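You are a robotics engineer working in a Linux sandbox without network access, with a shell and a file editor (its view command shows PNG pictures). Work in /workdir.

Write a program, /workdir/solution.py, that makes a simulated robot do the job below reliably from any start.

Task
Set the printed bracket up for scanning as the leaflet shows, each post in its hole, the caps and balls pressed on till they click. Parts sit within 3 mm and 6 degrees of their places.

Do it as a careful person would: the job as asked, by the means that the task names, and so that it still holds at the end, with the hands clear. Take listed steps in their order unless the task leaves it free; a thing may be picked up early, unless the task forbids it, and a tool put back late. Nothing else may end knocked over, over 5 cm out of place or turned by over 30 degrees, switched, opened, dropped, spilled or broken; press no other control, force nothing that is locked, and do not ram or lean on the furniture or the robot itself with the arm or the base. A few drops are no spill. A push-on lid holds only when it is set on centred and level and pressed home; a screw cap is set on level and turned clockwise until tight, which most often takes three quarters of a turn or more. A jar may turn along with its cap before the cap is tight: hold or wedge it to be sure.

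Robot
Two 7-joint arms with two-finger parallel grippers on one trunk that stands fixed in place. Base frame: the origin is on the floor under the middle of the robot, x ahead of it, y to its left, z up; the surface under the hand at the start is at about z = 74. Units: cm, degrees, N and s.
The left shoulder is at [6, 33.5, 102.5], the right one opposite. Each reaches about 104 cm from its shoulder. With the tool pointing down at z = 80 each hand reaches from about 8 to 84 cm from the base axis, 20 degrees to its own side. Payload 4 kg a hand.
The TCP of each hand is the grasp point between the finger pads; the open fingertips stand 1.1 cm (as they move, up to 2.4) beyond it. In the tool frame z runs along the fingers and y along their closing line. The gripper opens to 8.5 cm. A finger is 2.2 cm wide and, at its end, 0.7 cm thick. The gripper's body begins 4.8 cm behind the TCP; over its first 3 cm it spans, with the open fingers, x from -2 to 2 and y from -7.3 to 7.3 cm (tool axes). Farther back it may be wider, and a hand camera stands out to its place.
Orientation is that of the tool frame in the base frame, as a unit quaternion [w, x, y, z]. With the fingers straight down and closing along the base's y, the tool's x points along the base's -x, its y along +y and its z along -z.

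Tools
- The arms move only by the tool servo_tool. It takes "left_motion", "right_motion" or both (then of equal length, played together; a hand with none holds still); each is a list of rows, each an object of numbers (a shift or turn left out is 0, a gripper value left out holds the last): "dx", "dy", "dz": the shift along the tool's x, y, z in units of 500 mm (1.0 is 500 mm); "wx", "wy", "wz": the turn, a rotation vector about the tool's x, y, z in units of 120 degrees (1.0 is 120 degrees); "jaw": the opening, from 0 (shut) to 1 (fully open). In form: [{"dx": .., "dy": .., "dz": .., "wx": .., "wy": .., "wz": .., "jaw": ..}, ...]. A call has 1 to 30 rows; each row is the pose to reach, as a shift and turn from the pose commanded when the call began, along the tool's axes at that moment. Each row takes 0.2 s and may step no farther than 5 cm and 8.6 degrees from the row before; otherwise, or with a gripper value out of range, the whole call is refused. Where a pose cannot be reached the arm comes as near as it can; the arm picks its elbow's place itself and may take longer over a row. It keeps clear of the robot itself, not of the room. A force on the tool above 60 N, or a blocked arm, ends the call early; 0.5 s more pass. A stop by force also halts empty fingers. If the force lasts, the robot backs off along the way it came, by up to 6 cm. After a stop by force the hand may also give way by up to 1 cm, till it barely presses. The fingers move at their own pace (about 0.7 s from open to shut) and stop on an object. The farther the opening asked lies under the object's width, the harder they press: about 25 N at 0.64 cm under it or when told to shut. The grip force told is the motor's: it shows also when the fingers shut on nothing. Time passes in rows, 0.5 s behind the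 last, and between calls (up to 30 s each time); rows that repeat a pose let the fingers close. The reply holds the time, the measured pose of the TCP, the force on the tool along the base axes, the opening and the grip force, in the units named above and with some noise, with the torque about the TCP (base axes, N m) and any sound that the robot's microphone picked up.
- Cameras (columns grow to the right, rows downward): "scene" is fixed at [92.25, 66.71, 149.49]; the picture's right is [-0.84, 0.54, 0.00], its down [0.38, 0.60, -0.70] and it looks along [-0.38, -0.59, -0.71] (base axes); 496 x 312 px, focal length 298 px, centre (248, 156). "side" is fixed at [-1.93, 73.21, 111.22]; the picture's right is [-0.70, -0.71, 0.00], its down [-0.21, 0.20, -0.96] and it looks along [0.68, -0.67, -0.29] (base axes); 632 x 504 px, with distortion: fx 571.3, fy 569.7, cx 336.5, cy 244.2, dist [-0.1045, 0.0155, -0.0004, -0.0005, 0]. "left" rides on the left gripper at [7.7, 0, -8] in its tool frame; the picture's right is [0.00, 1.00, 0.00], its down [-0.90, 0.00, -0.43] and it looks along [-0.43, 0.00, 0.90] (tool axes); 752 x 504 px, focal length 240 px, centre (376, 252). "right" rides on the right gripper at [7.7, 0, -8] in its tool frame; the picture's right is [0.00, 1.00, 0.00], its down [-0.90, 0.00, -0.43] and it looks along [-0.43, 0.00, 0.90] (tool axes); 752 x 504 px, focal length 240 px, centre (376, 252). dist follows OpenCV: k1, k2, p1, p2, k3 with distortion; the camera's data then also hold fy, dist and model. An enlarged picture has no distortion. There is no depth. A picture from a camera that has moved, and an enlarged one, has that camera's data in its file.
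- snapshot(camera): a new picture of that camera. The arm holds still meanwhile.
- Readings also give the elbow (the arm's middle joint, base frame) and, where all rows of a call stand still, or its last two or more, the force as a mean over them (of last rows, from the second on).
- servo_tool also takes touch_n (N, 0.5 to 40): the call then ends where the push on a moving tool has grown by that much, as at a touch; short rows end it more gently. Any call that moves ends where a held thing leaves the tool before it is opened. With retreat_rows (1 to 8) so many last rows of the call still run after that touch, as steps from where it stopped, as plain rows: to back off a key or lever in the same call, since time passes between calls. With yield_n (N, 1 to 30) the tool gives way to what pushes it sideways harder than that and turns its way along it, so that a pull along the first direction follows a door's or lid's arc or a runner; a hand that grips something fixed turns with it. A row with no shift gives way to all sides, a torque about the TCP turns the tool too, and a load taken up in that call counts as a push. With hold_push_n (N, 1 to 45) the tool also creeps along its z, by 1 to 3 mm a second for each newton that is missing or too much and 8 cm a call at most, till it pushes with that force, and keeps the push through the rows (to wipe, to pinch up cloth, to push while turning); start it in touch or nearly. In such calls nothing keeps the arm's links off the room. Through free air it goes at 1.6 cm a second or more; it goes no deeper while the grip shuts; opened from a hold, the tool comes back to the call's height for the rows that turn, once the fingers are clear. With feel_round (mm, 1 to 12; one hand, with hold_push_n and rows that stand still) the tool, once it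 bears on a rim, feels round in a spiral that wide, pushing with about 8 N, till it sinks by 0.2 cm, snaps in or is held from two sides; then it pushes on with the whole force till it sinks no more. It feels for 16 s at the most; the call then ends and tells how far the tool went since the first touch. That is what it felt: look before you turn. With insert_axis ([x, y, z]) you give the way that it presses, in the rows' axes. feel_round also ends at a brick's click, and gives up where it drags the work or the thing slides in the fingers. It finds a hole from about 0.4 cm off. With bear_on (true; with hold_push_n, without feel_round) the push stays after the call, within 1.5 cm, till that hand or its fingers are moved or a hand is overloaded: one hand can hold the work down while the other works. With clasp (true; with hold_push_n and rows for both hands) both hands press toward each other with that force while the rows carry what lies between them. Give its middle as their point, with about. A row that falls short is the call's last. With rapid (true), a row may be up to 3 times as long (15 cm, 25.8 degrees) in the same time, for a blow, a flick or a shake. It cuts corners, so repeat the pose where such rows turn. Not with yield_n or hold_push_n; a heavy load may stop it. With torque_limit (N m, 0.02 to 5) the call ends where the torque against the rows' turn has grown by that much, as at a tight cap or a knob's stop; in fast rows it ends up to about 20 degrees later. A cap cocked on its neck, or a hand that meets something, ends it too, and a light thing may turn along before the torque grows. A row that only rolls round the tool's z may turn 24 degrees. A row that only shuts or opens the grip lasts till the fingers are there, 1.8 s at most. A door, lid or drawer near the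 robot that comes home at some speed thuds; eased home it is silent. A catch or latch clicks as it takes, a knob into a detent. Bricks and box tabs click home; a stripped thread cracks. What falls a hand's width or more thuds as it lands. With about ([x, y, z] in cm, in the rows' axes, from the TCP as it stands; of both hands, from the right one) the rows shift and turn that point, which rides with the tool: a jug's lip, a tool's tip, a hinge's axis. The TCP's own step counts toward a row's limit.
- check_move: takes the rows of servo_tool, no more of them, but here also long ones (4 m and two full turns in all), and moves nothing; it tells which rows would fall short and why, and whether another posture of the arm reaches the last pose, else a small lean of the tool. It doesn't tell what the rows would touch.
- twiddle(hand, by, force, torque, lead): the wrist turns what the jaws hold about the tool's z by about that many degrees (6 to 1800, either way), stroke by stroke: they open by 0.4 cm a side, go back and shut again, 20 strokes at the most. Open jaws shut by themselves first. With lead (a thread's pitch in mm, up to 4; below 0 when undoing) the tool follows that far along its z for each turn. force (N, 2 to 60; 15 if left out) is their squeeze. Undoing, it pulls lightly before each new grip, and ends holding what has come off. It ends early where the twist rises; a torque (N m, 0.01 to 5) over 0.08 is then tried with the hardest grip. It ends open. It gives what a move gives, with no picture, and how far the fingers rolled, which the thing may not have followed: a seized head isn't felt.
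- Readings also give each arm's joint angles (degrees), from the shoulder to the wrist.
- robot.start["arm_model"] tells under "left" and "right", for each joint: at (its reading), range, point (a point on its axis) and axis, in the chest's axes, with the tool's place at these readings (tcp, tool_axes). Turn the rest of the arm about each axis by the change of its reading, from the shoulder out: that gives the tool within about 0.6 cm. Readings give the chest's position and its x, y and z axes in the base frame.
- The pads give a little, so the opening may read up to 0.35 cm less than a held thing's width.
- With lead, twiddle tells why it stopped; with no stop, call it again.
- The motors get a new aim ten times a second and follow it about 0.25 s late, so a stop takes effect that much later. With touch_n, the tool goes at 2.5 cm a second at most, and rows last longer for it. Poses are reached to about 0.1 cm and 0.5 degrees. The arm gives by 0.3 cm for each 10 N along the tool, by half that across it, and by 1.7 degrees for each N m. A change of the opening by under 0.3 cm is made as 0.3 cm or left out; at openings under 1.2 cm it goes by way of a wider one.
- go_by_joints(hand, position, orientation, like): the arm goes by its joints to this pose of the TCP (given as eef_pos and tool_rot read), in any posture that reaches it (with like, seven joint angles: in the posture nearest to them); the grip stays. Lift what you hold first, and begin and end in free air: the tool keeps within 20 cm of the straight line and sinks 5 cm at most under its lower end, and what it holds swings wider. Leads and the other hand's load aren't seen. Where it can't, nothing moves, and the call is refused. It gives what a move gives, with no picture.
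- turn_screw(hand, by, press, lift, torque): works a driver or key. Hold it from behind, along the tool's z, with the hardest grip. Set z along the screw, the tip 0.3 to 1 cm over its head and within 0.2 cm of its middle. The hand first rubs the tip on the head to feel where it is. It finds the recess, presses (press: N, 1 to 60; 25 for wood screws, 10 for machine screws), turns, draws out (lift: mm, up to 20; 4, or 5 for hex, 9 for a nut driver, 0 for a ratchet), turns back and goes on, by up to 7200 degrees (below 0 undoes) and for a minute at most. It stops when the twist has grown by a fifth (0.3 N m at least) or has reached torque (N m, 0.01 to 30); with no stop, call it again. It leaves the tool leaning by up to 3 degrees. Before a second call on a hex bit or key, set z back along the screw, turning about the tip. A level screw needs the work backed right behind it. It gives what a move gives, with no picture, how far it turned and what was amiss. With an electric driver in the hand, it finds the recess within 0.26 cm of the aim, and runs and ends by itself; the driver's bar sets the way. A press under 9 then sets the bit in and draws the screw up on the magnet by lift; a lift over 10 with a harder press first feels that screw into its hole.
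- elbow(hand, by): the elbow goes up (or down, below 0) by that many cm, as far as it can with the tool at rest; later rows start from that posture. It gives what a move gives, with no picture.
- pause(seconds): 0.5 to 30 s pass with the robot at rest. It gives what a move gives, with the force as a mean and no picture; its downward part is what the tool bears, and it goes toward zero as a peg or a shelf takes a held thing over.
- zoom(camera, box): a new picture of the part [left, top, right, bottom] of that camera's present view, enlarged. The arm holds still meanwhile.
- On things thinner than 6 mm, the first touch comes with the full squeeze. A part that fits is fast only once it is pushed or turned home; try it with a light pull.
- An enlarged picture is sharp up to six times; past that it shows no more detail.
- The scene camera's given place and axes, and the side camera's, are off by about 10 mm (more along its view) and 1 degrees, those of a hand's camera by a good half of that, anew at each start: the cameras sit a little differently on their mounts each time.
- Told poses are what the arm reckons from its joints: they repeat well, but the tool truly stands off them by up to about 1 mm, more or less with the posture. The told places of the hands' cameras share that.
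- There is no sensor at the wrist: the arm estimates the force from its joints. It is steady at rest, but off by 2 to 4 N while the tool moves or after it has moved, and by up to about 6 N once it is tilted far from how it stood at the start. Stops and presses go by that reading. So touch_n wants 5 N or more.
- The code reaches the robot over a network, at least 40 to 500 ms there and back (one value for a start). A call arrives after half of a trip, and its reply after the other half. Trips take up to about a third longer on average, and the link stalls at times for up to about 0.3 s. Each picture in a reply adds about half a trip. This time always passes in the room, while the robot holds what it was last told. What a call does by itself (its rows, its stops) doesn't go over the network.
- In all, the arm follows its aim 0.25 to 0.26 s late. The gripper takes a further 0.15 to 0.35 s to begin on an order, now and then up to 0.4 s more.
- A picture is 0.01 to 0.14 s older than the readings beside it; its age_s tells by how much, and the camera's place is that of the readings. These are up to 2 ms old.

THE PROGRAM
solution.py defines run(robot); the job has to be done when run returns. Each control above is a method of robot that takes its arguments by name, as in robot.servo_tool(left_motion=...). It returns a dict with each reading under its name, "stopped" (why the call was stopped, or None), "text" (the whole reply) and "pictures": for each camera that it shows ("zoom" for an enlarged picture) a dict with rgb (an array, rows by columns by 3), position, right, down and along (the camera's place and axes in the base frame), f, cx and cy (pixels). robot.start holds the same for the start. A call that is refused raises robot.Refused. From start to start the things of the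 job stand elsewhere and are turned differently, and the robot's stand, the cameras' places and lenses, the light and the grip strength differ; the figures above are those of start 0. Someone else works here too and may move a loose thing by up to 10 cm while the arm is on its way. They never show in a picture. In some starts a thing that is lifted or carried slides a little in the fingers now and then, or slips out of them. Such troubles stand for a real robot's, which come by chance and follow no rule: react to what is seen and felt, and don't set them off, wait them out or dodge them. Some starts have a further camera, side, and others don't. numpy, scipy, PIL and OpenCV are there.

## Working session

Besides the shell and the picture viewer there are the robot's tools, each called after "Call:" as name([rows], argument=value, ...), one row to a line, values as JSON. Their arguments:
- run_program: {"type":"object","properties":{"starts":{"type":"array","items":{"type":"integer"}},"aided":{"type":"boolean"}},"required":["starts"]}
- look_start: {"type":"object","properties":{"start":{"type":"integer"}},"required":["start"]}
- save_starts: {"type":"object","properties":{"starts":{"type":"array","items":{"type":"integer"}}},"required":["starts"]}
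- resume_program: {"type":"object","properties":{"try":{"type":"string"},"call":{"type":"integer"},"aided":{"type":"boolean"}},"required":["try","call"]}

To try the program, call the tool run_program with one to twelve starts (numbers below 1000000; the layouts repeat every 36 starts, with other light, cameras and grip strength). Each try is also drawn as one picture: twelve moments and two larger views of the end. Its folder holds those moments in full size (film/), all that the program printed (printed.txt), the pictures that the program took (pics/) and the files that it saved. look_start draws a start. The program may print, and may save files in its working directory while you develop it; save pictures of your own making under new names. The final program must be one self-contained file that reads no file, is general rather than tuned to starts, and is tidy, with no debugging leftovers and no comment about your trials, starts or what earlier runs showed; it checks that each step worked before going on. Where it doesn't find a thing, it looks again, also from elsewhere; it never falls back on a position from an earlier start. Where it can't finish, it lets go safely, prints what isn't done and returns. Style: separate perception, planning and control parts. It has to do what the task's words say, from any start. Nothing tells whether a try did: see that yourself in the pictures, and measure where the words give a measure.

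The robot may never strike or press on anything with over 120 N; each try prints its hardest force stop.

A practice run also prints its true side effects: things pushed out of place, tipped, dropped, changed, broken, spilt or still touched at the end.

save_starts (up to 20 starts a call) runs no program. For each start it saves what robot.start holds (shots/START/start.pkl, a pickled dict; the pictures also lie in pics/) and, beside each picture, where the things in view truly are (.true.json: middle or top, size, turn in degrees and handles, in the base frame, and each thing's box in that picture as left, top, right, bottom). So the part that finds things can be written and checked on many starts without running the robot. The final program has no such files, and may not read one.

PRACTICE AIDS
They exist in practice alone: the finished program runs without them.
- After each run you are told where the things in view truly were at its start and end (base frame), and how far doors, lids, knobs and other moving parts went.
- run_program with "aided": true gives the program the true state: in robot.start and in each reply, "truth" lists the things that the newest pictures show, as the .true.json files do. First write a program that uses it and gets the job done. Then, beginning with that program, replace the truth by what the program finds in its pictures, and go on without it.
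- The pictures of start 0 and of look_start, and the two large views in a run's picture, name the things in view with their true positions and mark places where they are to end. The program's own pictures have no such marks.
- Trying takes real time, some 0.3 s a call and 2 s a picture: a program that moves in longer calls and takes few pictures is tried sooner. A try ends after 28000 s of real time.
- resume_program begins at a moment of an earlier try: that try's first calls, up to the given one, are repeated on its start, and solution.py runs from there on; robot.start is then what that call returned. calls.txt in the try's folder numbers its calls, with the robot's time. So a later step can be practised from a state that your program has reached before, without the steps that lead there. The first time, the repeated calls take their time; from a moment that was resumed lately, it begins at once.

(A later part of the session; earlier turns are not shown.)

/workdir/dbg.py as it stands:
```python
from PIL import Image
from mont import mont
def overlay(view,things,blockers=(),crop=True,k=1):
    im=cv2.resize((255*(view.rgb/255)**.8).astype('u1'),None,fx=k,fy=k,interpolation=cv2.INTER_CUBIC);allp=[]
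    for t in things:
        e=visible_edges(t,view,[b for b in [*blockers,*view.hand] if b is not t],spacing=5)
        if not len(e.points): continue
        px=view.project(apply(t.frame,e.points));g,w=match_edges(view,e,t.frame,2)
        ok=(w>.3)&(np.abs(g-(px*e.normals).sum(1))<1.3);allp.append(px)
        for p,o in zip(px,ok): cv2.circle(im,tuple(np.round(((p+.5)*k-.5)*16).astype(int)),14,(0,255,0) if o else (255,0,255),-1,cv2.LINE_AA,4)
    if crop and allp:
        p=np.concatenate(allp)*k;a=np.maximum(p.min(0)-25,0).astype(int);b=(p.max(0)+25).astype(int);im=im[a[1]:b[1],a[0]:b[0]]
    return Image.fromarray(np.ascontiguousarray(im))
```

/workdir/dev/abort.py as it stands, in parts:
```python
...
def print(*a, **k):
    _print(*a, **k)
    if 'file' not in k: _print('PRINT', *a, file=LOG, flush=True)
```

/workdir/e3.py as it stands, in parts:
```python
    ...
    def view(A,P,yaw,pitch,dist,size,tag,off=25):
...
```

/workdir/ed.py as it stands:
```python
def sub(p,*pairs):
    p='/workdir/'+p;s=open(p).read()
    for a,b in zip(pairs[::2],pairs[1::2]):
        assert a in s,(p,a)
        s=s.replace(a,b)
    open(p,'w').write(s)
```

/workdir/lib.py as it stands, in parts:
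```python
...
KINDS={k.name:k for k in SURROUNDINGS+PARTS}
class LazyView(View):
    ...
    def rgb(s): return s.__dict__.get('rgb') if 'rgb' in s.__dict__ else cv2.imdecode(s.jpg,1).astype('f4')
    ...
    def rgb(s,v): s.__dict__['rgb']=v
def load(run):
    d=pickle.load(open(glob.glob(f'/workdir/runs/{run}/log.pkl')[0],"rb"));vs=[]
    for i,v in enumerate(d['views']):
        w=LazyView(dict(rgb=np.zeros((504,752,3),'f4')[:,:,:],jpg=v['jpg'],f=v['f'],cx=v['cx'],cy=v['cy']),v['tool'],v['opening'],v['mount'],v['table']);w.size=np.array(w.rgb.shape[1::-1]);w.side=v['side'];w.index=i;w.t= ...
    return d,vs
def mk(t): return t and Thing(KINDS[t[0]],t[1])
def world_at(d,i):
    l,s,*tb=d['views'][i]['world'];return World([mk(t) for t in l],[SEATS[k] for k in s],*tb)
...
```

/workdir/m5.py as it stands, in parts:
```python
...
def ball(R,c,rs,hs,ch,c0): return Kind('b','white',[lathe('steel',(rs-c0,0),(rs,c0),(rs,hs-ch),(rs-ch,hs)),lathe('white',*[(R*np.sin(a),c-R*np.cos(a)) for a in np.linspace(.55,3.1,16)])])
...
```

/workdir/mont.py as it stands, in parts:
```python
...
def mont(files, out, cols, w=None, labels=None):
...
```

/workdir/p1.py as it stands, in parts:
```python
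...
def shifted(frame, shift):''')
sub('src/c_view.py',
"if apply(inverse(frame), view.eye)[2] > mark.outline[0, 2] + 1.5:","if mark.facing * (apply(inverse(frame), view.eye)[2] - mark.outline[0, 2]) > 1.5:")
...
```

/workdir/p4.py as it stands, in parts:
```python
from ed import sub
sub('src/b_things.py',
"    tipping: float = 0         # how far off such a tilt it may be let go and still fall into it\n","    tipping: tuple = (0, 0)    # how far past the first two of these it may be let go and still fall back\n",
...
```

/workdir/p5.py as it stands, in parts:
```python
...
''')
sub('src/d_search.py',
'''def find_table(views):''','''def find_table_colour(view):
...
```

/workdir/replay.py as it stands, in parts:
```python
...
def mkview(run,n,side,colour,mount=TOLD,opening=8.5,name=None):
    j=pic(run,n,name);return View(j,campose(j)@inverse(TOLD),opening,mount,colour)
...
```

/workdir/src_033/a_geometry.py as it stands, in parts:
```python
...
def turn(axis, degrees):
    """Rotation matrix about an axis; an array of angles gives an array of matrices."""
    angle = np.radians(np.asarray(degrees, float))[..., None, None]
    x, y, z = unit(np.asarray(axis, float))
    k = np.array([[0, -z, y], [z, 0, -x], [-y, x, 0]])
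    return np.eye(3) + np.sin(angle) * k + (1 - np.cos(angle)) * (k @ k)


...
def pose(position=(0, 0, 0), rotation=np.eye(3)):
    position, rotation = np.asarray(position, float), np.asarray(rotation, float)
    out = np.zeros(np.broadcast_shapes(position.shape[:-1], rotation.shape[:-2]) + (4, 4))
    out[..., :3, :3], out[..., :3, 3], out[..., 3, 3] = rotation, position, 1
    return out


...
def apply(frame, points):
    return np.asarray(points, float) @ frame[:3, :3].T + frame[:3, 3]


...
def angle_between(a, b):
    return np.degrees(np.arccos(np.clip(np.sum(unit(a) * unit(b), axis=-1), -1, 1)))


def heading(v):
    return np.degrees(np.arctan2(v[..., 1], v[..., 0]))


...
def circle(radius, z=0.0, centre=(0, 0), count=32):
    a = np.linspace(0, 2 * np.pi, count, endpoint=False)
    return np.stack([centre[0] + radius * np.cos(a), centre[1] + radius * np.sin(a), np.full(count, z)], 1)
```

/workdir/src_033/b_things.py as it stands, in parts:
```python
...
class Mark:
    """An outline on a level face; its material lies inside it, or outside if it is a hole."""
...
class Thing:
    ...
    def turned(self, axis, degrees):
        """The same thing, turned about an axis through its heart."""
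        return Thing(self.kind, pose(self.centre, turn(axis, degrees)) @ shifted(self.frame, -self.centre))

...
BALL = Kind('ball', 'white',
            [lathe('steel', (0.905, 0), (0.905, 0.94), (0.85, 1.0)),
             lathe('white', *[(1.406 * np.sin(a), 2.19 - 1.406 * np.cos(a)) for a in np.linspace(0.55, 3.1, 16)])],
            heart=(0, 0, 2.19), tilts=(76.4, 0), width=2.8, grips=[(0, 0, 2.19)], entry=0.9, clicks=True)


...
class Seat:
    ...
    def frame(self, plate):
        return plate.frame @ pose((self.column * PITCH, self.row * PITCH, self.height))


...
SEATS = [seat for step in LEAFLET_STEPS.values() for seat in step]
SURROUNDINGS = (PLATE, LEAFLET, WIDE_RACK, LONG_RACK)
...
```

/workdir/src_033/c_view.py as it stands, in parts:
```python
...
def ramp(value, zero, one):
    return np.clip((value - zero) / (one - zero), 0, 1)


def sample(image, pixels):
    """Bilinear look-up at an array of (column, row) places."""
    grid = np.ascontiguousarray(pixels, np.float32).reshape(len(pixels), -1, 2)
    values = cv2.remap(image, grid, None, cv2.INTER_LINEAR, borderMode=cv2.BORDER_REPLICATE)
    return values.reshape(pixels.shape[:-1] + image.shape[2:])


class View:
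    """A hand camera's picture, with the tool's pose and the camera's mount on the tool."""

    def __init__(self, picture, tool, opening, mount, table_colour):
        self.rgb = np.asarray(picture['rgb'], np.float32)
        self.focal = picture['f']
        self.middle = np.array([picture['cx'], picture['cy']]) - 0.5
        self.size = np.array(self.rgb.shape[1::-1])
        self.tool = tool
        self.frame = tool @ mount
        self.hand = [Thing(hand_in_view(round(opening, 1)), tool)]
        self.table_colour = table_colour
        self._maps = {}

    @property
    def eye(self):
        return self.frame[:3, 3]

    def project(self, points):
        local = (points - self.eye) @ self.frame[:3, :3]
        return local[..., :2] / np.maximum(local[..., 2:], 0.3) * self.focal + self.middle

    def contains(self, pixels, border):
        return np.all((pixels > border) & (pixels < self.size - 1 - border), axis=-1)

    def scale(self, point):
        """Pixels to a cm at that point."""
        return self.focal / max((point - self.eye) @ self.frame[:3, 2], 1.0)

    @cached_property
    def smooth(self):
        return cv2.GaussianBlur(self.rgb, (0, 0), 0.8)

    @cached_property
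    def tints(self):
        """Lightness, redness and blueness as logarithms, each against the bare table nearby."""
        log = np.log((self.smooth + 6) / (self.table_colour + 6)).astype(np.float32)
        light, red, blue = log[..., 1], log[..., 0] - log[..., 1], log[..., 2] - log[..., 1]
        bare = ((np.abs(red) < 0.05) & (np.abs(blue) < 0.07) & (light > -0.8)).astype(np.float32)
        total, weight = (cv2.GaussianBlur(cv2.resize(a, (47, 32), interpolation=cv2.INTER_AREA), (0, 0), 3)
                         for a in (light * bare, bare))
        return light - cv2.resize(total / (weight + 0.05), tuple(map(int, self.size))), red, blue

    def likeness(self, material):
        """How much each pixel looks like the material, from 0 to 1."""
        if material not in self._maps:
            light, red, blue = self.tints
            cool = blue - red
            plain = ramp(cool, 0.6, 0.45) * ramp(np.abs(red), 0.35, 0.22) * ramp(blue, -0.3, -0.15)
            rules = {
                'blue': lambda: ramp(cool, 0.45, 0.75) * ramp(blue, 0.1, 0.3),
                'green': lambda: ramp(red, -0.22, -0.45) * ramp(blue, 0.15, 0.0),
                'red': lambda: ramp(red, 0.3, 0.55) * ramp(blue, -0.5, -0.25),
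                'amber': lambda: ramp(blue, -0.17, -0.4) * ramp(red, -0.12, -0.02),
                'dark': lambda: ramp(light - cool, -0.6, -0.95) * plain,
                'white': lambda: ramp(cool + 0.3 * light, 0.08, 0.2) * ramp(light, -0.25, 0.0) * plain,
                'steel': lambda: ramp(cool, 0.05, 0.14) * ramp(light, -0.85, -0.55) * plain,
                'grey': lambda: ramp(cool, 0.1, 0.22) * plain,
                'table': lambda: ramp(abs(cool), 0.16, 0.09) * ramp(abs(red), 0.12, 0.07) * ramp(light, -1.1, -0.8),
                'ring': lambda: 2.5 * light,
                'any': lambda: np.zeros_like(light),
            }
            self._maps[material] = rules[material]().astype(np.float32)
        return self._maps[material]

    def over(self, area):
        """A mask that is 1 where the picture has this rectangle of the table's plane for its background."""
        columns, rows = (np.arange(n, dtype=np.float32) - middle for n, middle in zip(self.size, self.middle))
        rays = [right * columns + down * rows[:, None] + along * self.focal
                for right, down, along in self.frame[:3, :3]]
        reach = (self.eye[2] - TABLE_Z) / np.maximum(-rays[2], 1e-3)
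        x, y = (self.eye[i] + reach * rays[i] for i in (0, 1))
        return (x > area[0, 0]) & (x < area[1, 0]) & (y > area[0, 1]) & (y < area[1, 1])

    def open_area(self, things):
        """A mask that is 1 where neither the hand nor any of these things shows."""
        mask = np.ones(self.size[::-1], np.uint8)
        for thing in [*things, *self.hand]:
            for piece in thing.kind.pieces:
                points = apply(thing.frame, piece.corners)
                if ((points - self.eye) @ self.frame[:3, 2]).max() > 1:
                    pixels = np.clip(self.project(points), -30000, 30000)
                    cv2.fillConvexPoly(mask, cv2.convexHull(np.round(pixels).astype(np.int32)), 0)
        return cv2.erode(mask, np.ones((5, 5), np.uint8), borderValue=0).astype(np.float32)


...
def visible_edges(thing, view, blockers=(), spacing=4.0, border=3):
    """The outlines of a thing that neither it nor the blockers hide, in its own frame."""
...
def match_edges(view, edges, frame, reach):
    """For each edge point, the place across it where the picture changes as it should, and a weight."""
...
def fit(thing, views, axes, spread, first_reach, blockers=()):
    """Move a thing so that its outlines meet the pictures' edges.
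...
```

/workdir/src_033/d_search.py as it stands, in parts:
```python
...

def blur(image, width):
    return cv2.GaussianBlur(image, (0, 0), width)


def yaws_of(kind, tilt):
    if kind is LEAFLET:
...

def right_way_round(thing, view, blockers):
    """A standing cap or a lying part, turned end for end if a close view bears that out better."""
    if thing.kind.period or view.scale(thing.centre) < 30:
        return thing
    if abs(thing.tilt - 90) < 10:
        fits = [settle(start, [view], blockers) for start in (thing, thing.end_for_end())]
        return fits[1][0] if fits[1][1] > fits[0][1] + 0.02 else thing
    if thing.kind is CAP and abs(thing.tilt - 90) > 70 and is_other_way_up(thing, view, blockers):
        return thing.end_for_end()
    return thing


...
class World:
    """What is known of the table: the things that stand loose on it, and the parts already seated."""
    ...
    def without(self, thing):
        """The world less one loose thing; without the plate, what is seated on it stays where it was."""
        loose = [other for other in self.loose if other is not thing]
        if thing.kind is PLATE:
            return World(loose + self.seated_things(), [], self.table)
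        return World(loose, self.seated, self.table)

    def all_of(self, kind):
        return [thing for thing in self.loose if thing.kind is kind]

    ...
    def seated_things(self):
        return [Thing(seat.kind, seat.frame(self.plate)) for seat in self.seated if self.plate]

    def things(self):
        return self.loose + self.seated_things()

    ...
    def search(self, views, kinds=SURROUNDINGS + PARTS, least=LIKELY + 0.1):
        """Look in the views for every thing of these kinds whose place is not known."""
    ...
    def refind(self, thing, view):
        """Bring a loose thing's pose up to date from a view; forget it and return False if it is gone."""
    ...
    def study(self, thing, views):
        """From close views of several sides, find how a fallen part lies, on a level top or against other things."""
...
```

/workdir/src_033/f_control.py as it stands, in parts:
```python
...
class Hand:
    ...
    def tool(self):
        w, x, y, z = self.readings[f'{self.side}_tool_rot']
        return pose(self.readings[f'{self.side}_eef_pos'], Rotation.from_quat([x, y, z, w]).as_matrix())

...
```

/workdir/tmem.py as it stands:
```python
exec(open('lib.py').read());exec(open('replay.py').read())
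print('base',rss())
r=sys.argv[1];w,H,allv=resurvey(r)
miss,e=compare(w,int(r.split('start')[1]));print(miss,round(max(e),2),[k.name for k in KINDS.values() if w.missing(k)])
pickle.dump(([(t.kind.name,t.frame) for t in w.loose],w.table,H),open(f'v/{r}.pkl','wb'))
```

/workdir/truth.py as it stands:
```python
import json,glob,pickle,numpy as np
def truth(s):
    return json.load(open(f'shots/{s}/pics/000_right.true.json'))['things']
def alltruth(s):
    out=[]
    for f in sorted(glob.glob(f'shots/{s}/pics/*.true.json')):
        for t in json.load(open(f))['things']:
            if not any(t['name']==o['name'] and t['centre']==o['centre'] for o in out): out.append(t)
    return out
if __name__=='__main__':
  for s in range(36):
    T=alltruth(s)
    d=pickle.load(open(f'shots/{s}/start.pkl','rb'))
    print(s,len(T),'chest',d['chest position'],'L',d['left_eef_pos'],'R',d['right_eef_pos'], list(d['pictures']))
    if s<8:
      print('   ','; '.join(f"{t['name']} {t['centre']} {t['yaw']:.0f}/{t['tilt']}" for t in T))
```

```bash
cd /workdir && grep -n -E "\.smooth|\.tints|\.likeness|open_area|\.rgb|_maps" src/*.py | cut -c1-170; python - <<'E'
from ed import sub
sub('src/c_view.py','''class View:
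    """A hand camera's picture, with the tool's pose and the camera's mount on the tool."""
''','''class View:
    """A hand camera's picture, with the tool's pose and the camera's mount on the tool.

    What is worked out from the picture takes much memory, so only the latest few results are kept.
    """
''',
"self.rgb = np.asarray(picture['rgb'], np.float32)","self.rgb = np.asarray(picture['rgb'], np.uint8)",
"        self._maps = {}\n","",
'''    @cached_property
    def smooth(self):
        return cv2.GaussianBlur(self.rgb, (0, 0), 0.8)

    @cached_property
    def tints(self):
''','''    @property
    @lru_cache(maxsize=4)
    def smooth(self):
        return blur(self.rgb.astype(np.float32), 0.8)

    @property
    @lru_cache(maxsize=4)
    def tints(self):
''',
'''        log = np.log((self.smooth + 6) / (self.table_colour + 6)).astype(np.float32)
        light, red, blue = log[..., 1], log[..., 0] - log[..., 1], log[..., 2] - log[..., 1]
''','''        red, light, blue = cv2.split(np.log((self.smooth + 6) / (self.table_colour + 6), dtype=np.float32))
        red, blue = red - light, blue - light
''',
'''        total, weight = (cv2.GaussianBlur(cv2.resize(a, (47, 32), interpolation=cv2.INTER_AREA), (0, 0), 3)
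                         for a in (light * bare, bare))
''','''        total, weight = (blur(cv2.resize(a, (47, 32), interpolation=cv2.INTER_AREA), 3) for a in (light * bare, bare))
''',
'''def sample(image, pixels):''','''def blur(image, width):
    return cv2.GaussianBlur(image, (0, 0), width)


def sample(image, pixels):''',
'''    return values.reshape(pixels.shape[:-1] + image.shape[2:])''','''    return values.reshape(pixels.shape[:-1] + image.shape[2:]).astype(np.float32, copy=False)''',
"borderValue=0).astype(np.float32)","borderValue=0)")
sub('src/d_search.py','''def blur(image, width):
    return cv2.GaussianBlur(image, (0, 0), width)


''','')
s=open('src/c_view.py').read()
a=s.index("    def likeness(self, material):");b=s.index("    def over(self, area):")
s=s[:a]+'''    @lru_cache(maxsize=18)
    def likeness(self, material):
        """How much each pixel looks like the material, from 0 to 1."""
        light, red, blue = self.tints
        cool = blue - red
        plain = ramp(cool, 0.6, 0.45) * ramp(np.abs(red), 0.35, 0.22) * ramp(blue, -0.3, -0.15)
        rules = {
            'blue': lambda: ramp(cool, 0.45, 0.75) * ramp(blue, 0.1, 0.3),
            'green': lambda: ramp(red, -0.22, -0.45) * ramp(blue, 0.15, 0.0),
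            'red': lambda: ramp(red, 0.3, 0.55) * ramp(blue, -0.5, -0.25),
            'amber': lambda: ramp(blue, -0.17, -0.4) * ramp(red, -0.12, -0.02),
            'dark': lambda: ramp(light - cool, -0.6, -0.95) * plain,
            'white': lambda: ramp(cool + 0.3 * light, 0.08, 0.2) * ramp(light, -0.25, 0.0) * plain,
            'steel': lambda: ramp(cool, 0.05, 0.14) * ramp(light, -0.85, -0.55) * plain,
            'grey': lambda: ramp(cool, 0.1, 0.22) * plain,
            'table': lambda: ramp(abs(cool), 0.16, 0.09) * ramp(abs(red), 0.12, 0.07) * ramp(light, -1.1, -0.8),
            'ring': lambda: 2.5 * light,
            'any': lambda: np.zeros_like(light),
        }
        return rules[material]()

'''+s[b:]
open('src/c_view.py','w').write(s)
E
cp v/035_start147.pkl v/old147.pkl; python tmem.py 035_start147; python - <<'E'
import pickle,numpy as np
a,b=[pickle.load(open(f'/workdir/v/{n}.pkl','rb')) for n in('old147','035_start147')]
for (n,f) in a[0]: print(n,round(min(np.linalg.norm(f[:3,3]-g[:3,3]) for m,g in b[0] if m==n),3),end='; ')
print([np.abs(a[2][s][1]-b[2][s][1]).max() for s in a[2]])
E
```

```text
src/c_view.py:24:        self.rgb = np.asarray(picture['rgb'], np.float32)
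src/c_view.py:27:        self.size = np.array(self.rgb.shape[1::-1])
src/c_view.py:32:        self._maps = {}
src/c_view.py:51:        return cv2.GaussianBlur(self.rgb, (0, 0), 0.8)
src/c_view.py:56:        log = np.log((self.smooth + 6) / (self.table_colour + 6)).astype(np.float32)
src/c_view.py:65:        if material not in self._maps:
src/c_view.py:66:            light, red, blue = self.tints
src/c_view.py:82:            self._maps[material] = rules[material]().astype(np.float32)
src/c_view.py:83:        return self._maps[material]
src/c_view.py:94:    def open_area(self, things):
src/c_view.py:183:        inside, outside = sample(view.likeness(material), inner), sample(view.likeness(material), outer)
src/c_view.py:185:            outside = outside * ramp(sample(view.tints[0], outer) - sample(view.tints[0], inner), 0.45, 0.1)
src/c_view.py:195:    colour = sample(view.smooth, line)
src/d_search.py:54:        votes += shown * sample(view.likeness(material), pixels)
src/d_search.py:66:    colours = np.log(sample(view.smooth, pixels)[sample(view.open_area([]), pixels) > 0.9] + 1)
src/d_search.py:75:    votes, count = share_seen('table', grid, views, [view.open_area([]) for view in views])
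src/d_search.py:125:    in_sight = sample(view.open_area([other for other in blockers if not other.kind.holes]), pixels).mean() > 0.8
src/d_search.py:126:    has_hole = np.median(np.ptp(sample(view.tints[0], pixels), axis=0)) > 0.65
src/d_search.py:146:        return sum(sample(view.likeness('amber') * view.open_area([]), view.project(apply(frame, band))).max(0).sum()
src/d_search.py:211:        return [view.open_area(alike) * (kind is LEAFLET or view.over(self.table)) for view in views]
src/d_search.py:319:            shown, bare = (sample(image, pixels).mean() for image in (view.open_area(others), view.likeness('table')))
src/d_search.py:339:    mask = view.open_area([])
src/d_search.py:402:    mask = view.open_area([])
base 97
left rss 198 cpu 8
right rss 244 cpu 16
table 244
search 244 cpu 26
[] 0.78 []
hole plate 0.0; leaflet 0.005; wide rack 0.001; long rack 0.001; bracket 0.003; strap 0.001; rest post 0.002; rest post 0.001; rest post 0.002; short stem 0.017; clamp post 0.001; clamp post 0.003; long stem 0.001; long stem 0.002; target drum 0.002; cap 0.004; cap 0.006; ball 0.003; ball 1.462; ball 0.009; [np.float64(0.0015212963518997924), np.float64(0.001059070069364787)]
```

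```bash
cd /workdir && cat > t147.py <<'E'
exec(open('lib.py').read());exec(open('replay.py').read())
R='035_start147';loose,table,H=pickle.load(open(f'v/{R}.pkl','rb'))
def V(n,side='right',opening=8.5): return mkview(R,n,side,*H[side],opening)
def W(): return World([mk(t) for t in loose if KINDS[t[0]] in SURROUNDINGS],SEATS[:15],table)
def desc(t): return f'{t.centre} tilt{t.tilt:.0f}'
if __name__=='__main__':
    ims=[]
    w=W();w.search([V(372)]);print('372',[desc(t) for t in w.all_of(BALL)])
    for n in (399,433,436,439):
        u=W();u.search([V(n)]);print(n,[desc(t) for t in u.all_of(BALL)])
    vs=[V(n) for n in (375,377,379)]
    old=World.appraise;L=[]
    def ap(s,*a,**k):
        r=old(s,*a,**k);L.append((round(float(r[0]),2),desc(r[1]),k.get('askew',False)));return r
    World.appraise=ap
    w.study(w.all_of(BALL)[0],vs);print(*sorted(L)[::-1][:8],sep='\n');b=w.all_of(BALL)[0];print('study',desc(b))
    ims+=[overlay(v,[b],k=2) for v in vs]
    for n,side,o in ((382,'left',4.6),(387,'right',4.6),(391,'right',4.6)):
        L.clear();v=V(n,side,o);print(n,w.refind(b,v),desc(b),L);ims.append(overlay(v,[b]))
    for n0,ns in ((399,(403,406,410)),(439,(441,445))):
        w=W();w.search([V(n0)]);b=w.all_of(BALL)[0]
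        for n in ns:
            L.clear();v=V(n,'right',4.6);print(n,w.refind(b,v),desc(b),L);ims.append(overlay(v,[b]))
    for im in ims: im.thumbnail((220,220))
    mont(ims,'v/a.png',6,220)
E
python t147.py
```

```text
372 ['[71.46 -3.53 75.4 ] tilt76']
399 ['[37.88  6.1  75.4 ] tilt76']
433 []
436 []
439 ['[40.01  5.49 75.4 ] tilt76']
(0.74, '[71.56 -3.5  75.47] tilt147', True)
(0.73, '[71.56 -3.5  75.47] tilt147', True)
(0.69, '[71.57 -3.48 75.41] tilt59', True)
(0.69, '[71.56 -3.49 75.43] tilt73', True)
(0.68, '[71.57 -3.49 75.39] tilt160', True)
(0.68, '[71.57 -3.49 75.39] tilt160', True)
(0.68, '[71.57 -3.49 75.39] tilt160', True)
(0.68, '[71.56 -3.49 75.42] tilt72', True)
study [71.57 -3.48 75.4 ] tilt76
382 True [71.57 -3.46 75.4 ] tilt76 [(0.5, '[71.57 -3.46 75.4 ] tilt76', False), (0.67, '[71.57 -3.46 75.4 ] tilt76', False)]
387 True [71.53 -3.5  75.4 ] tilt76 [(0.61, '[71.53 -3.5  75.4 ] tilt76', False), (0.58, '[71.52 -3.5  75.42] tilt76', False)]
391 True [71.53 -3.49 75.41] tilt76 [(0.56, '[71.53 -3.49 75.41] tilt76', False), (0.56, '[71.53 -3.49 75.41] tilt76', False)]
403 True [37.98  5.89 75.4 ] tilt76 [(0.59, '[37.98  5.89 75.4 ] tilt76', False), (0.59, '[37.98  5.89 75.4 ] tilt76', False)]
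406 True [37.93  5.87 75.4 ] tilt76 [(0.62, '[37.93  5.87 75.4 ] tilt76', False), (0.62, '[37.93  5.87 75.4 ] tilt76', False)]
410 True [37.92  5.88 75.4 ] tilt76 [(0.52, '[37.92  5.88 75.4 ] tilt76', False), (0.52, '[37.92  5.88 75.4 ] tilt76', False)]
441 True [39.97  4.98 75.4 ] tilt76 [(0.65, '[39.97  4.98 75.4 ] tilt76', False), (0.61, '[39.97  4.97 75.4 ] tilt76', False)]
445 True [39.96  4.97 75.4 ] tilt76 [(0.6, '[39.96  4.97 75.4 ] tilt76', False), (0.6, '[39.96  4.97 75.4 ] tilt76', False)]
```

View /workdir/v/a.png

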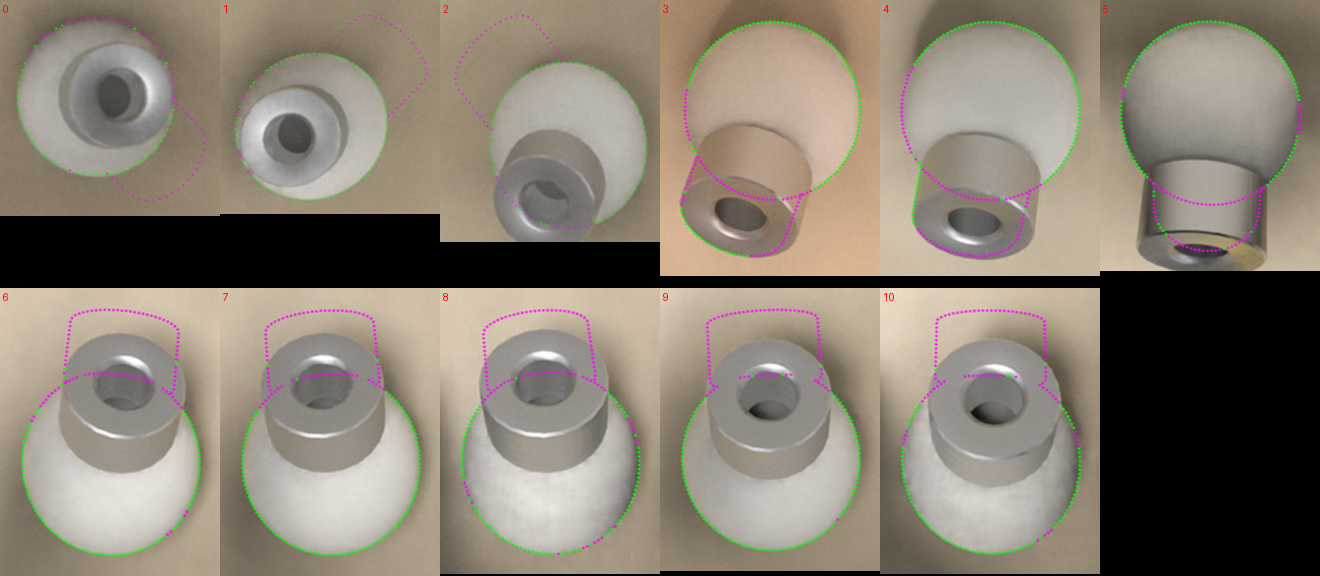

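```bash
cd /workdir && python - <<'E'
from ed import sub
sub('src/b_things.py','''for a in np.linspace(0.55, 3.1, 16)])],
            heart''','''for a in np.linspace(0.55, 3.1, 16)])],
            [Mark('any', circle(0.4), hole=True, facing=-1), Mark('any', circle(0.87), facing=-1)],
            heart''')
E
cat > tcol.py <<'E'
exec(open('t147.py').read().split("if __name__")[0])
def collar_evidence(ball, view, blockers):
    edges = visible_edges(ball, view, [*blockers, *view.hand])
    if not len(edges.points): return 0,0,0
    goal, weight = match_edges(view, edges, ball.frame, 3)
    miss = np.sum(view.project(apply(ball.frame, edges.points)) * edges.normals, axis=1) - goal
    ok=(weight > 0.1) & (np.abs(miss) < 0.045 * view.scale(ball.centre))
    c=edges.materials!='white'
    return np.sum(ok-0.5), ok[c].sum()/(c.sum()+5), c.sum()
def aim(ball,view,blockers,tilts=range(75,181,15)):
    out=[]
    for tilt in tilts:
        for yaw in np.linspace(0,360,int(24*np.sin(np.radians(tilt)))+1,endpoint=False):
            s=Thing(BALL,pose(ball.centre,turn(Z,yaw)@turn(Y,tilt))@pose(-np.array(BALL.heart)))
            t,sup=fit(s,[view],np.eye(3),[.03,.03,.03,8,8,8],12,blockers)
            out.append((collar_evidence(t,view,blockers),sup,t))
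    return sorted(out,key=lambda o:-o[0][0])
if __name__=='__main__':
    ims=[];lab=[]
    for n0,ns in ((372,(375,377,379,382,387,391)),(399,(403,406,410)),(439,(441,445))):
        w=W();w.search([V(n0)]);b=w.all_of(BALL)[0]
        for n in ns:
            v=V(n,'left' if n==382 else 'right',4.6 if n>380 else 8.5);w.refind(b,v);t0=time.time()
            o=aim(b,v,w.without(b).things())
            print(n,int(v.scale(b.centre)),np.round(collar_evidence(b,v,[]),2),[(np.round(e,2).tolist(),round(float(s),2),round(t.tilt),round(heading(t.frame[:3,2]))) for e,s,t in o[:1]+[x for x in o if angle_between(x[2].frame[:3,2],o[0][2].frame[:3,2])>10][:1]],round(time.time()-t0,1))
            im=overlay(v,[o[0][2]],k=2);im.thumbnail((220,220));ims.append(im);lab.append(n)
    mont(ims,'v/a.png',6,220,labels=lab)
E
python tcol.py
```

```text
375 40 [15.5   0.03 33.  ] [([79.0, 0.8, 150.0], 0.75, 147, -10), ([19.0, 0.42, 150.0], 0.63, 136, 3)] 2.9
377 45 [25.    0.04 46.  ] [([71.5, 0.64, 169.0], 0.73, 146, -8), ([30.5, 0.4, 169.0], 0.65, 143, -40)] 3.1
379 47 [16.    0.02 49.  ] [([108.5, 0.86, 175.0], 0.82, 147, -10), ([29.0, 0.42, 180.0], 0.67, 158, -2)] 3.2
382 75 [55.5   0.67 71.  ] [([173.5, 0.93, 264.0], 0.76, 148, -11), ([49.0, 0.56, 72.0], 0.64, 78, 0)] 4.0
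387 75 [44.    0.51 68.  ] [([156.0, 0.9, 253.0], 0.72, 147, -11), ([57.0, 0.68, 72.0], 0.59, 82, -6)] 4.0
391 76 [39.5   0.52 59.  ] [([158.0, 0.91, 249.0], 0.83, 146, -11), ([74.0, 0.83, 82.0], 0.71, 113, -11)] 3.9
403 74 [22.    0.11 71.  ] [([185.0, 0.95, 274.0], 0.77, 148, -68), ([24.5, 0.09, 72.0], 0.64, 89, -74)] 3.8
406 74 [20.5  0.1 72. ] [([188.0, 0.95, 274.0], 0.8, 148, -68), ([24.5, 0.09, 71.0], 0.72, 88, -74)] 3.6
410 73 [ 5.    0.07 69.  ] [([187.5, 0.96, 286.0], 0.7, 148, -68), ([23.0, 0.17, 42.0], 0.58, 70, 10)] 3.7
441 74 [27.5   0.09 72.  ] [([188.0, 0.93, 282.0], 0.79, 148, -76), ([31.5, 0.02, 55.0], 0.72, 75, 103)] 3.5
445 74 [15.5   0.08 71.  ] [([195.5, 0.95, 298.0], 0.74, 147, -76), ([31.5, 0.11, 49.0], 0.64, 71, 3)] 3.4
```

View /workdir/v/a.png

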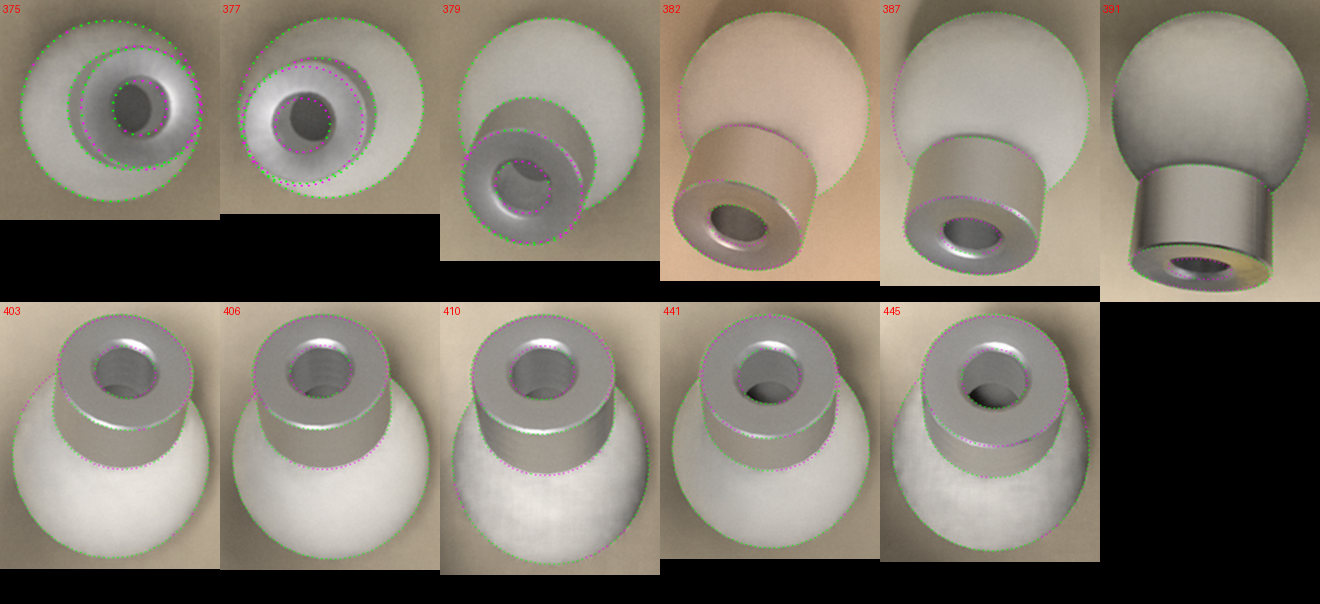

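```bash
cd /workdir && cat > tcol2.py <<'E'
exec(open('tcol.py').read().split("if __name__=='__main__':\n    ims=[];lab")[0])
rows=[]
for run in sys.argv[2:]:
    d,vs=load(run);out=[]
    for e in d['events']:
        t=mk(e[3] or e[2])
        if t.kind is BALL and e[0] in('refind',) and e[3]:
            v=vs[e[1]]
            if v.scale(t.centre)<30: continue
            v.rgb=v.rgb
            w=world_at(d,e[1]);w.loose=[x for x in w.loose if np.linalg.norm(x.centre-t.centre)>1]
            ev=collar_evidence(t,v,w.things())
            s=f'{e[1]}:{t.tilt:.0f}/{ev[1]:.2f}'
            if ev[1]<float(sys.argv[1]):
                e2,_,b=aim(t,v,w.things())[0]
                a=angle_between(b.frame[:3,2],t.frame[:3,2])
                if a>6:
                    s+=f'[{ev[0]:.0f}>{e2[0]:.0f} {e2[1]:.2f} t{b.tilt:.0f} a{a:.0f}]'
                    im=overlay(v,[b],k=1);im.thumbnail((220,220));rows.append((im,f'{run[-3:]}:{e[1]} {t.tilt:.0f}>{b.tilt:.0f}'))
                else: s+='='
            out.append(s)
    print(run,*out,flush=True)
if rows: mont([r[0] for r in rows[:30]],f'v/{sys.argv[2][:3]}.png',6,220,labels=[r[1] for r in rows[:30]])
E
L(){ (cd runs; ls -d "$@" | while read r; do [ -f $r/log.pkl ] && echo $r; done); }
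python tcol2.py 0.8 $(L 026* 022*) > v/p1.txt & python tcol2.py 0.8 $(L 032* 028*) > v/p2.txt; wait; cat v/p1.txt v/p2.txt; ls v
```

```text
035_start147.pkl
a.png
b.png
c.png
d.png
old147.pkl
p1.txt
p2.txtls: cannot access '032*': No such file or directory
ls: cannot access '028*': No such file or directory
ls: cannot access '026*': No such file or directory
ls: cannot access '022*': No such file or directory
```

```bash
cd /workdir && ls runs | tr '\n' ' '; du -sh runs
```

```text
003_start0 004_start0 005_start0 006_start0 007_start0 008_start4 008_start8 009_start0 010_start0 010_start1 010_start2 011_start0 011_start1 011_start2 011_start3 011_start4 011_start5 012_start0 012_start3 012_start4 012_start6 013_start36 013_start39 013_start40 013_start43 013_start44 013_start57 014_start37 014_start38 014_start41 014_start53 014_start56 014_start65 015_start10 015_start11 015_start12 015_start13 015_start14 015_start9 016_start15 016_start16 016_start17 016_start18 016_start19 016_start20 017_start15 017_start16 017_start17 017_start18 017_start19 017_start20 018_start22 018_start23 018_start24 018_start25 018_start26 018_start54 019_start22 020_start27 020_start28 020_start30 020_start31 020_start32 020_start33 021_start101 021_start114 021_start117 021_start118 021_start34 021_start35 022_start119 022_start120 022_start121 022_start122 022_start142 022_start151 023_start151 024_start151 025_start151 026_start123 026_start124 026_start125 026_start126 026_start127 026_start128 027_start3 028_start42 028_start45 028_start46 028_start47 028_start48 028_start49 030_start48 031_start49 032_start50 032_start51 032_start52 032_start55 032_start58 032_start59 033_start129 033_start130 033_start131 033_start132 033_start133 033_start134 034_start135 034_start136 034_start137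 034_start138 034_start139 034_start140 035_start141 035_start143 035_start144 035_start145 035_start146 035_start147 035_start148 035_start149 035_start150 035_start152 035_start153 035_start154 12G	runs
```

```bash
cd /workdir && L(){ for p in "$@"; do ls runs/${p}_*/log.pkl | cut -d/ -f2; done; }
timeout 560 python tcol2.py 0.8 $(L 026 022) > v/p1.txt & timeout 560 python tcol2.py 0.8 $(L 032 028) > v/p2.txt; wait; cat v/p1.txt v/p2.txt; ls v
```

```text
026_start123 103:76/0.89 105:76/0.89 110:76/0.89 112:76/0.92 117:76/0.92 119:76/0.84 121:76/0.84 123:76/0.88
026_start124 101:76/0.60= 103:76/0.82 107:76/0.61= 109:76/0.83 113:76/0.90 115:76/0.88 117:76/0.79[96>98 0.83 t84 a8] 119:76/0.88
026_start125 116:76/0.83 118:76/0.59[67>87 0.82 t82 a7] 125:76/0.83 127:76/0.89 131:76/0.89 133:76/0.81 135:76/0.83 137:76/0.84
026_start126 104:76/0.60[86>112 0.93 t82 a7] 106:76/0.89 111:76/0.91 113:76/0.58= 115:76/0.87 120:76/0.91 122:76/0.90 124:76/0.81 126:76/0.76[90>101 0.88 t86 a10]
026_start127 109:76/0.81 111:76/0.88 116:76/0.78= 118:76/0.61[82>92 0.71 t82 a10] 125:76/0.58[76>96 0.81 t81 a6] 127:76/0.65[80>99 0.86 t82 a7]
026_start128 102:76/0.53[76>106 0.88 t82 a8] 104:76/0.89 109:76/0.87 111:76/0.59= 117:76/0.83 119:76/0.87
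022_start119 105:76/0.91 107:76/0.88 113:76/0.89 115:76/0.91 117:76/0.70= 119:76/0.65[70>84 0.73 t83 a7] 125:76/0.90 127:76/0.92 129:76/0.79[98>104 0.91 t82 a6] 131:76/0.88
022_start120 121:76/0.92 123:76/0.89 129:76/0.91 131:76/0.84 135:76/0.63[84>102 0.83 t82 a7] 137:76/0.54[68>94 0.82 t82 a8] 142:180/0.91 144:180/0.96 146:76/0.91 148:76/0.84
022_start121 116:76/0.87 118:76/0.93 122:76/0.69= 124:76/0.89 128:76/0.88 130:76/0.59[71>92 0.79 t81 a13]
022_start122 105:76/0.61[81>104 0.86 t81 a6] 107:76/0.88 113:76/0.87 115:76/0.65[82>98 0.87 t82 a7] 123:76/0.93 125:76/0.62=
022_start142 103:76/0.82 105:76/0.91 111:76/0.82 113:76/0.84 119:76/0.91 121:76/0.91
022_start151 102:76/0.66[91>84 0.61 t81 a6] 104:76/0.82 110:76/0.77[98>78 0.59 t71 a6] 112:76/0.78= 116:76/0.59= 118:76/0.61=
032_start50 313:76/0.81 315:76/0.61[74>82 0.68 t83 a7] 321:76/0.76= 323:76/0.85 327:76/0.93 329:76/0.54= 336:76/0.63[79>76 0.65 t78 a8] 338:76/0.65[64>66 0.62 t88 a13] 346:76/0.60= 348:76/0.79= 355:76/0.73= 357:76/0.56= 359:76/0.42= 361:76/0.74[94>96 0.90 t83 a7] 363:76/0.62= 368:76/0.90 370:76/0.88
032_start51 245:76/0.89 247:76/0.88 253:76/0.91 255:76/0.91 259:76/0.89 261:76/0.87 267:76/0.90 269:76/0.60= 271:76/0.83 273:76/0.89 282:76/0.89 284:76/0.82 286:76/0.49[66>98 0.87 t82 a7] 292:76/0.90 294:76/0.91 296:76/0.87 298:76/0.91
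032_start52 266:76/0.77[101>88 0.62 t82 a7] 268:76/0.79= 274:76/0.88 276:76/0.91 280:76/0.92 282:76/0.90 284:76/0.92 286:76/0.80 288:76/0.82 293:0/0.42[76>49 0.03 t73 a73] 295:0/0.74[88>82 0.73 t61 a61] 300:76/0.94 302:76/0.83 304:76/0.65[88>79 0.54 t90 a14] 306:76/0.84
032_start55 236:76/0.71= 238:76/0.87 244:76/0.85 246:76/0.89 250:76/0.62= 252:76/0.64= 258:76/0.44[64>70 0.56 t81 a10] 260:76/0.83 265:76/0.05[-99>-38 0.06 t84 a85] 270:0/0.90 272:0/0.76[82>82 0.78 t68 a68] 281:76/0.90 283:76/0.93 285:76/0.86 287:76/0.78[80>78 0.78 t87 a10]
032_start58 302:76/0.70[88>88 0.77 t83 a7] 304:76/0.89 310:76/0.89 312:76/0.92 317:76/0.89 319:76/0.90 321:76/0.63[78>104 0.94 t86 a11] 323:76/0.64[74>93 0.77 t88 a12] 329:76/0.95 331:76/0.90 333:76/0.91 335:76/0.91 339:76/0.54[70>102 0.82 t90 a13] 341:76/0.40[48>93 0.87 t87 a11] 347:0/0.84 349:0/0.84
032_start59 418:76/0.76[81>80 0.55 t86 a9] 420:76/0.92 426:76/0.91 428:76/0.89 433:76/0.92 435:76/0.88 437:76/0.92 439:76/0.91 456:76/0.82 458:76/0.91 460:76/0.80 462:76/0.86 469:20/0.33[44>161 0.93 t112 a123] 471:20/0.40[78>106 0.92 t87 a99] 476:76/0.77[102>100 0.80 t83 a8] 478:76/0.73[94>107 0.94 t83 a12] 480:76/0.89 482:76/0.74= 485:76/0.88 487:76/0.77[99>101 0.83 t82 a8]
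028_start42 267:76/0.59= 269:76/0.57= 275:76/0.83 277:76/0.85 282:76/0.88 284:76/0.83 290:76/0.83 292:76/0.89 297:76/0.84 299:76/0.87 301:76/0.68[76>72 0.53 t77 a6] 303:76/0.54[42>45 0.51 t74 a15] 308:76/0.34= 325:76/0.51= 327:76/0.57= 329:76/0.86 331:76/0.86
028_start45
028_start46 384:76/0.92 386:76/0.88 391:0/0.65[88>62 0.29 t103 a103] 393:0/0.89 400:76/0.91 402:76/0.86 407:76/0.62= 409:76/0.93 413:76/0.91 415:76/0.82 421:0/0.83 423:0/0.89
028_start47 269:76/0.92 271:76/0.81 273:76/0.88 285:76/0.90 287:76/0.90 289:76/0.60= 291:76/0.49= 295:76/0.90 297:76/0.86 299:76/0.64[86>88 0.79 t83 a6] 301:76/0.80 307:76/0.88 309:76/0.94 311:76/0.91 313:76/0.89 525:1/0.83 527:1/0.91
028_start48 276:76/0.91 278:76/0.88 284:76/0.92 286:76/0.87 288:76/0.89 290:76/0.85 294:76/0.87 296:76/0.88 302:76/0.91 304:76/0.92 309:76/0.62[75>94 0.86 t80 a6] 311:76/0.59[64>73 0.68 t82 a7] 317:76/0.73= 319:76/0.91
028_start49 421:76/0.85 423:76/0.87 429:0/0.14[66>56 0.15 t72 a72] 431:0/0.84 436:76/0.89 438:76/0.88 444:76/0.89 446:76/0.84
026.png
032.png
035_start147.pkl
a.png
b.png
c.png
d.png
old147.pkl
p1.txt
p2.txt
```

```bash
cd /workdir && python - <<'E'
from ed import sub
sub('src/d_search.py','''def right_way_round(thing, view, blockers):
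    """A standing cap or a lying part, turned end for end if a close view bears that out better."""
    if thing.kind.period or view.scale(thing.centre) < 30:
        return thing
''','''def points_borne_out(thing, view, blockers):
    """For each point of a thing's outlines in a close view, whether the picture has an edge there."""
    edges = visible_edges(thing, view, [*blockers, *view.hand])
    if not len(edges.points):
        return np.zeros(1, bool)
    goal, weight = match_edges(view, edges, thing.frame, 3)
    miss = np.sum(view.project(apply(thing.frame, edges.points)) * edges.normals, axis=1) - goal
    return (weight > 0.1) & (np.abs(miss) < 0.045 * view.scale(thing.centre))


def aim_collar(ball, view, blockers):
    """A ball can rest with its collar any way: the ball, turned if a close view plainly shows the collar elsewhere."""
    if points_borne_out(ball, view, blockers).mean() > 0.88:
        return ball
    upright = Thing(BALL, pose(ball.centre - BALL.heart))
    starts = [upright.turned(Y, tilt).turned(Z, yaw) for tilt in range(0, 181, 20)
              for yaw in np.linspace(0, 360, int(18 * np.sin(np.radians(tilt))) + 1, endpoint=False)]
    fits = [fit(start, [view], np.eye(3), [0.03, 0.03, 0.03, 8, 8, 8], 12, blockers)[0] for start in starts]
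    options = [ball] + [other for other in fits if angle_between(other.frame[:3, 2], ball.frame[:3, 2]) > 20]
    return max(options, key=lambda option: np.sum(points_borne_out(option, view, blockers) - 0.5) + 25 * (option is ball))


def right_way_round(thing, view, blockers):
    """A ball, a standing cap or a lying part, turned round if a close view bears that out better."""
    if thing.kind.period or view.scale(thing.centre) < 30:
        return thing
    if thing.kind is BALL:
        return aim_collar(thing, view, blockers)
''')
E
cat > tcol3.py <<'E'
exec(open('t147.py').read().split("if __name__")[0])
def ev(t,v,b): p=points_borne_out(t,v,b);return f'{p.mean():.2f},{np.sum(p-.5):.0f}'
rows=[]
def test(tag,t,v,b):
    t0=time.time();r=aim_collar(t,v,b)
    s=f'{tag}:{points_borne_out(t,v,b).mean():.2f}'
    if r is not t:
        s+=f'[{t.tilt:.0f}>{r.tilt:.0f} a{angle_between(r.frame[:3,2],t.frame[:3,2]):.0f} {ev(t,v,b)}>{ev(r,v,b)}]'
        im=overlay(v,[r],k=1);im.thumbnail((220,220));rows.append((im,f'{tag} {t.tilt:.0f}>{r.tilt:.0f}'))
    return s
mode=sys.argv[1]
if mode=='147':
    for n0,ns in ((372,(375,377,379,382,387,391)),(399,(403,406,410)),(439,(441,445))):
        for n in ns:
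            w=W();w.search([V(n0)]);b=w.all_of(BALL)[0]
            v=V(n,'left' if n==382 else 'right',4.6 if n>380 else 8.5);t0=time.time();w.refind(b,v)
            print(n,desc(b),round(heading(b.frame[:3,2])),ev(b,v,[]),round(time.time()-t0,1))
for run in sys.argv[2:]:
    d,vs=load(run);out=[]
    for e in d['events']:
        t=mk(e[3] or e[2])
        if t.kind is BALL and e[0]==mode and e[3]:
            v=vs[e[1]];v.rgb=v.rgb
            if v.scale(t.centre)<(30 if mode=='refind' else 0): continue
            w=world_at(d,e[1]);w.loose=[x for x in w.loose if np.linalg.norm(x.centre-t.centre)>1]
            out.append(test(e[1],t,v,w.things() if mode=='refind' else w.seated_things()))
    print(run,*out,flush=True)
if rows: mont([r[0] for r in rows[:30]],f'v/{mode}.png',6,220,labels=[r[1] for r in rows[:30]])
E
L(){ for p in "$@"; do ls runs/${p}_*/log.pkl | cut -d/ -f2; done; }
(python tcol3.py 147; timeout 480 python tcol3.py refind $(L 032 026) ) > v/p1.txt & timeout 560 python tcol3.py hand $(L 026 022 032) > v/p2.txt; wait; cat v/p1.txt v/p2.txt
```

```text
375 [71.61 -3.48 75.4 ] tilt76 -167 0.63,16 3.0
377 [71.57 -3.47 75.4 ] tilt147 -10 0.79,78 3.2
379 [71.56 -3.49 75.4 ] tilt147 -10 0.92,108 3.4
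382 [71.57 -3.47 75.4 ] tilt148 -11 0.95,174 6.5
387 [71.54 -3.51 75.4 ] tilt147 -11 0.91,156 5.0
391 [71.53 -3.49 75.43] tilt146 -11 0.93,162 5.5
403 [37.98  5.88 75.4 ] tilt147 -69 0.95,180 5.9
406 [37.93  5.87 75.4 ] tilt148 -68 0.97,188 6.1
410 [37.92  5.88 75.4 ] tilt148 -68 0.96,187 6.1
441 [39.97  4.97 75.4 ] tilt21 54 0.88,68 5.8
445 [39.96  4.97 75.41] tilt28 72 0.83,58 4.9
032_start50 313:0.94 315:0.82 321:0.93 323:0.92 327:1.00 329:0.79 336:0.87 338:0.81 346:0.85 348:0.89 355:0.89 357:0.88 359:0.80 361:0.92 363:0.85 368:0.90 370:0.86
032_start51 245:0.99 247:0.93 253:0.96 255:0.90 259:0.98 261:0.95 267:0.99 269:0.84 271:0.93 273:0.94 282:0.94 284:0.94 286:0.80 292:0.94 294:0.95 296:0.96 298:0.96
032_start52 266:0.94 268:0.89 274:0.97 276:0.96 280:0.89 282:0.99 284:0.97 286:0.96 288:0.94 293:0.88 295:0.91 300:0.97 302:0.89 304:0.88 306:0.89
032_start55 236:0.93 238:0.95 244:0.89 246:0.93 250:0.83 252:0.83 258:0.79 260:0.87 265:0.05[76>103 a87 0.05,-99>0.32,-35] 270:0.91 272:0.93 281:0.96 283:0.96 285:0.88 287:0.85
032_start58 302:0.89 304:0.95 310:0.97 312:0.94 317:0.96 319:0.97 321:0.84 323:0.82 329:0.99 331:0.91 333:0.97 335:0.89 339:0.82 341:0.73 347:0.98 349:0.95
032_start59 418:0.86 420:0.90 426:0.98 428:0.91 433:1.00 435:0.95 437:0.96 439:0.89 456:0.90 458:0.96 460:0.90 462:0.88 469:0.76[20>112 a123 0.76,44>0.97,164] 471:0.97 476:0.94 478:0.90 480:0.91 482:0.87 485:0.95 487:0.93
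026_start123 103:0.99 105:0.94 110:0.99 112:0.95 117:0.99 119:0.93 121:0.94 123:0.88
026_start124 101:0.88 103:0.93 107:0.90 109:0.84 113:0.99 115:0.97 117:0.92 119:0.93
026_start125 116:0.91 118:0.79 125:0.94 127:0.97 131:0.99 133:0.93 135:0.95 137:0.91
026_start126 104:0.87 106:0.92 111:0.98 113:0.85 115:0.91 120:0.97 122:0.97 124:0.94 126:0.89
026_start127 109:0.93 111:0.93 116:0.93 118:0.86 125:0.83 127:0.85
026_start128 102:0.83 104:0.93 109:0.91 111:0.78 117:0.93 119:0.95
026_start123 107:0.94 108:0.99 114:0.84 115:0.92 125:0.92 126:0.94
026_start124 105:0.88 111:0.90 121:0.87 123:0.82 124:0.85
026_start125 120:0.96 122:0.82 123:0.97 129:0.93 139:0.89
026_start126 108:0.88 109:0.93 117:0.88 118:0.93 128:0.89 130:0.88 131:0.95
026_start127 113:0.86 114:0.92 120:0.88 122:0.81 123:0.88 129:0.90 131:0.86 132:0.93
026_start128 106:0.92 107:0.94 113:0.90 115:0.88 121:0.90 122:0.92
022_start119 109:0.88 110:0.93 121:0.94 123:0.95 133:0.91 134:0.92
022_start120 125:0.88 126:0.95 133:0.88 150:0.93 151:0.93
022_start121 120:0.90 126:0.85 132:0.88 134:0.84
022_start122 109:0.93 110:0.95 117:0.92 119:0.94 120:0.95 127:0.93 129:0.92
022_start142 107:0.95 108:0.94 115:0.91 116:0.73 123:0.81
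022_start151 106:0.85 107:0.90 114:0.94 120:0.86 122:0.85
032_start50 325:0.86 340:0.81 350:0.91 351:0.90 372:0.89 373:0.90
032_start51 257:0.88 275:0.95 300:0.98
032_start52 278:0.85 297:0.94 298:0.92
032_start55 248:0.88 262:0.86 289:0.80
032_start58 314:0.77 315:0.94 337:0.89 351:0.92 352:0.89
032_start59 430:0.91 431:0.93 464:0.95 489:0.84 491:0.85
```

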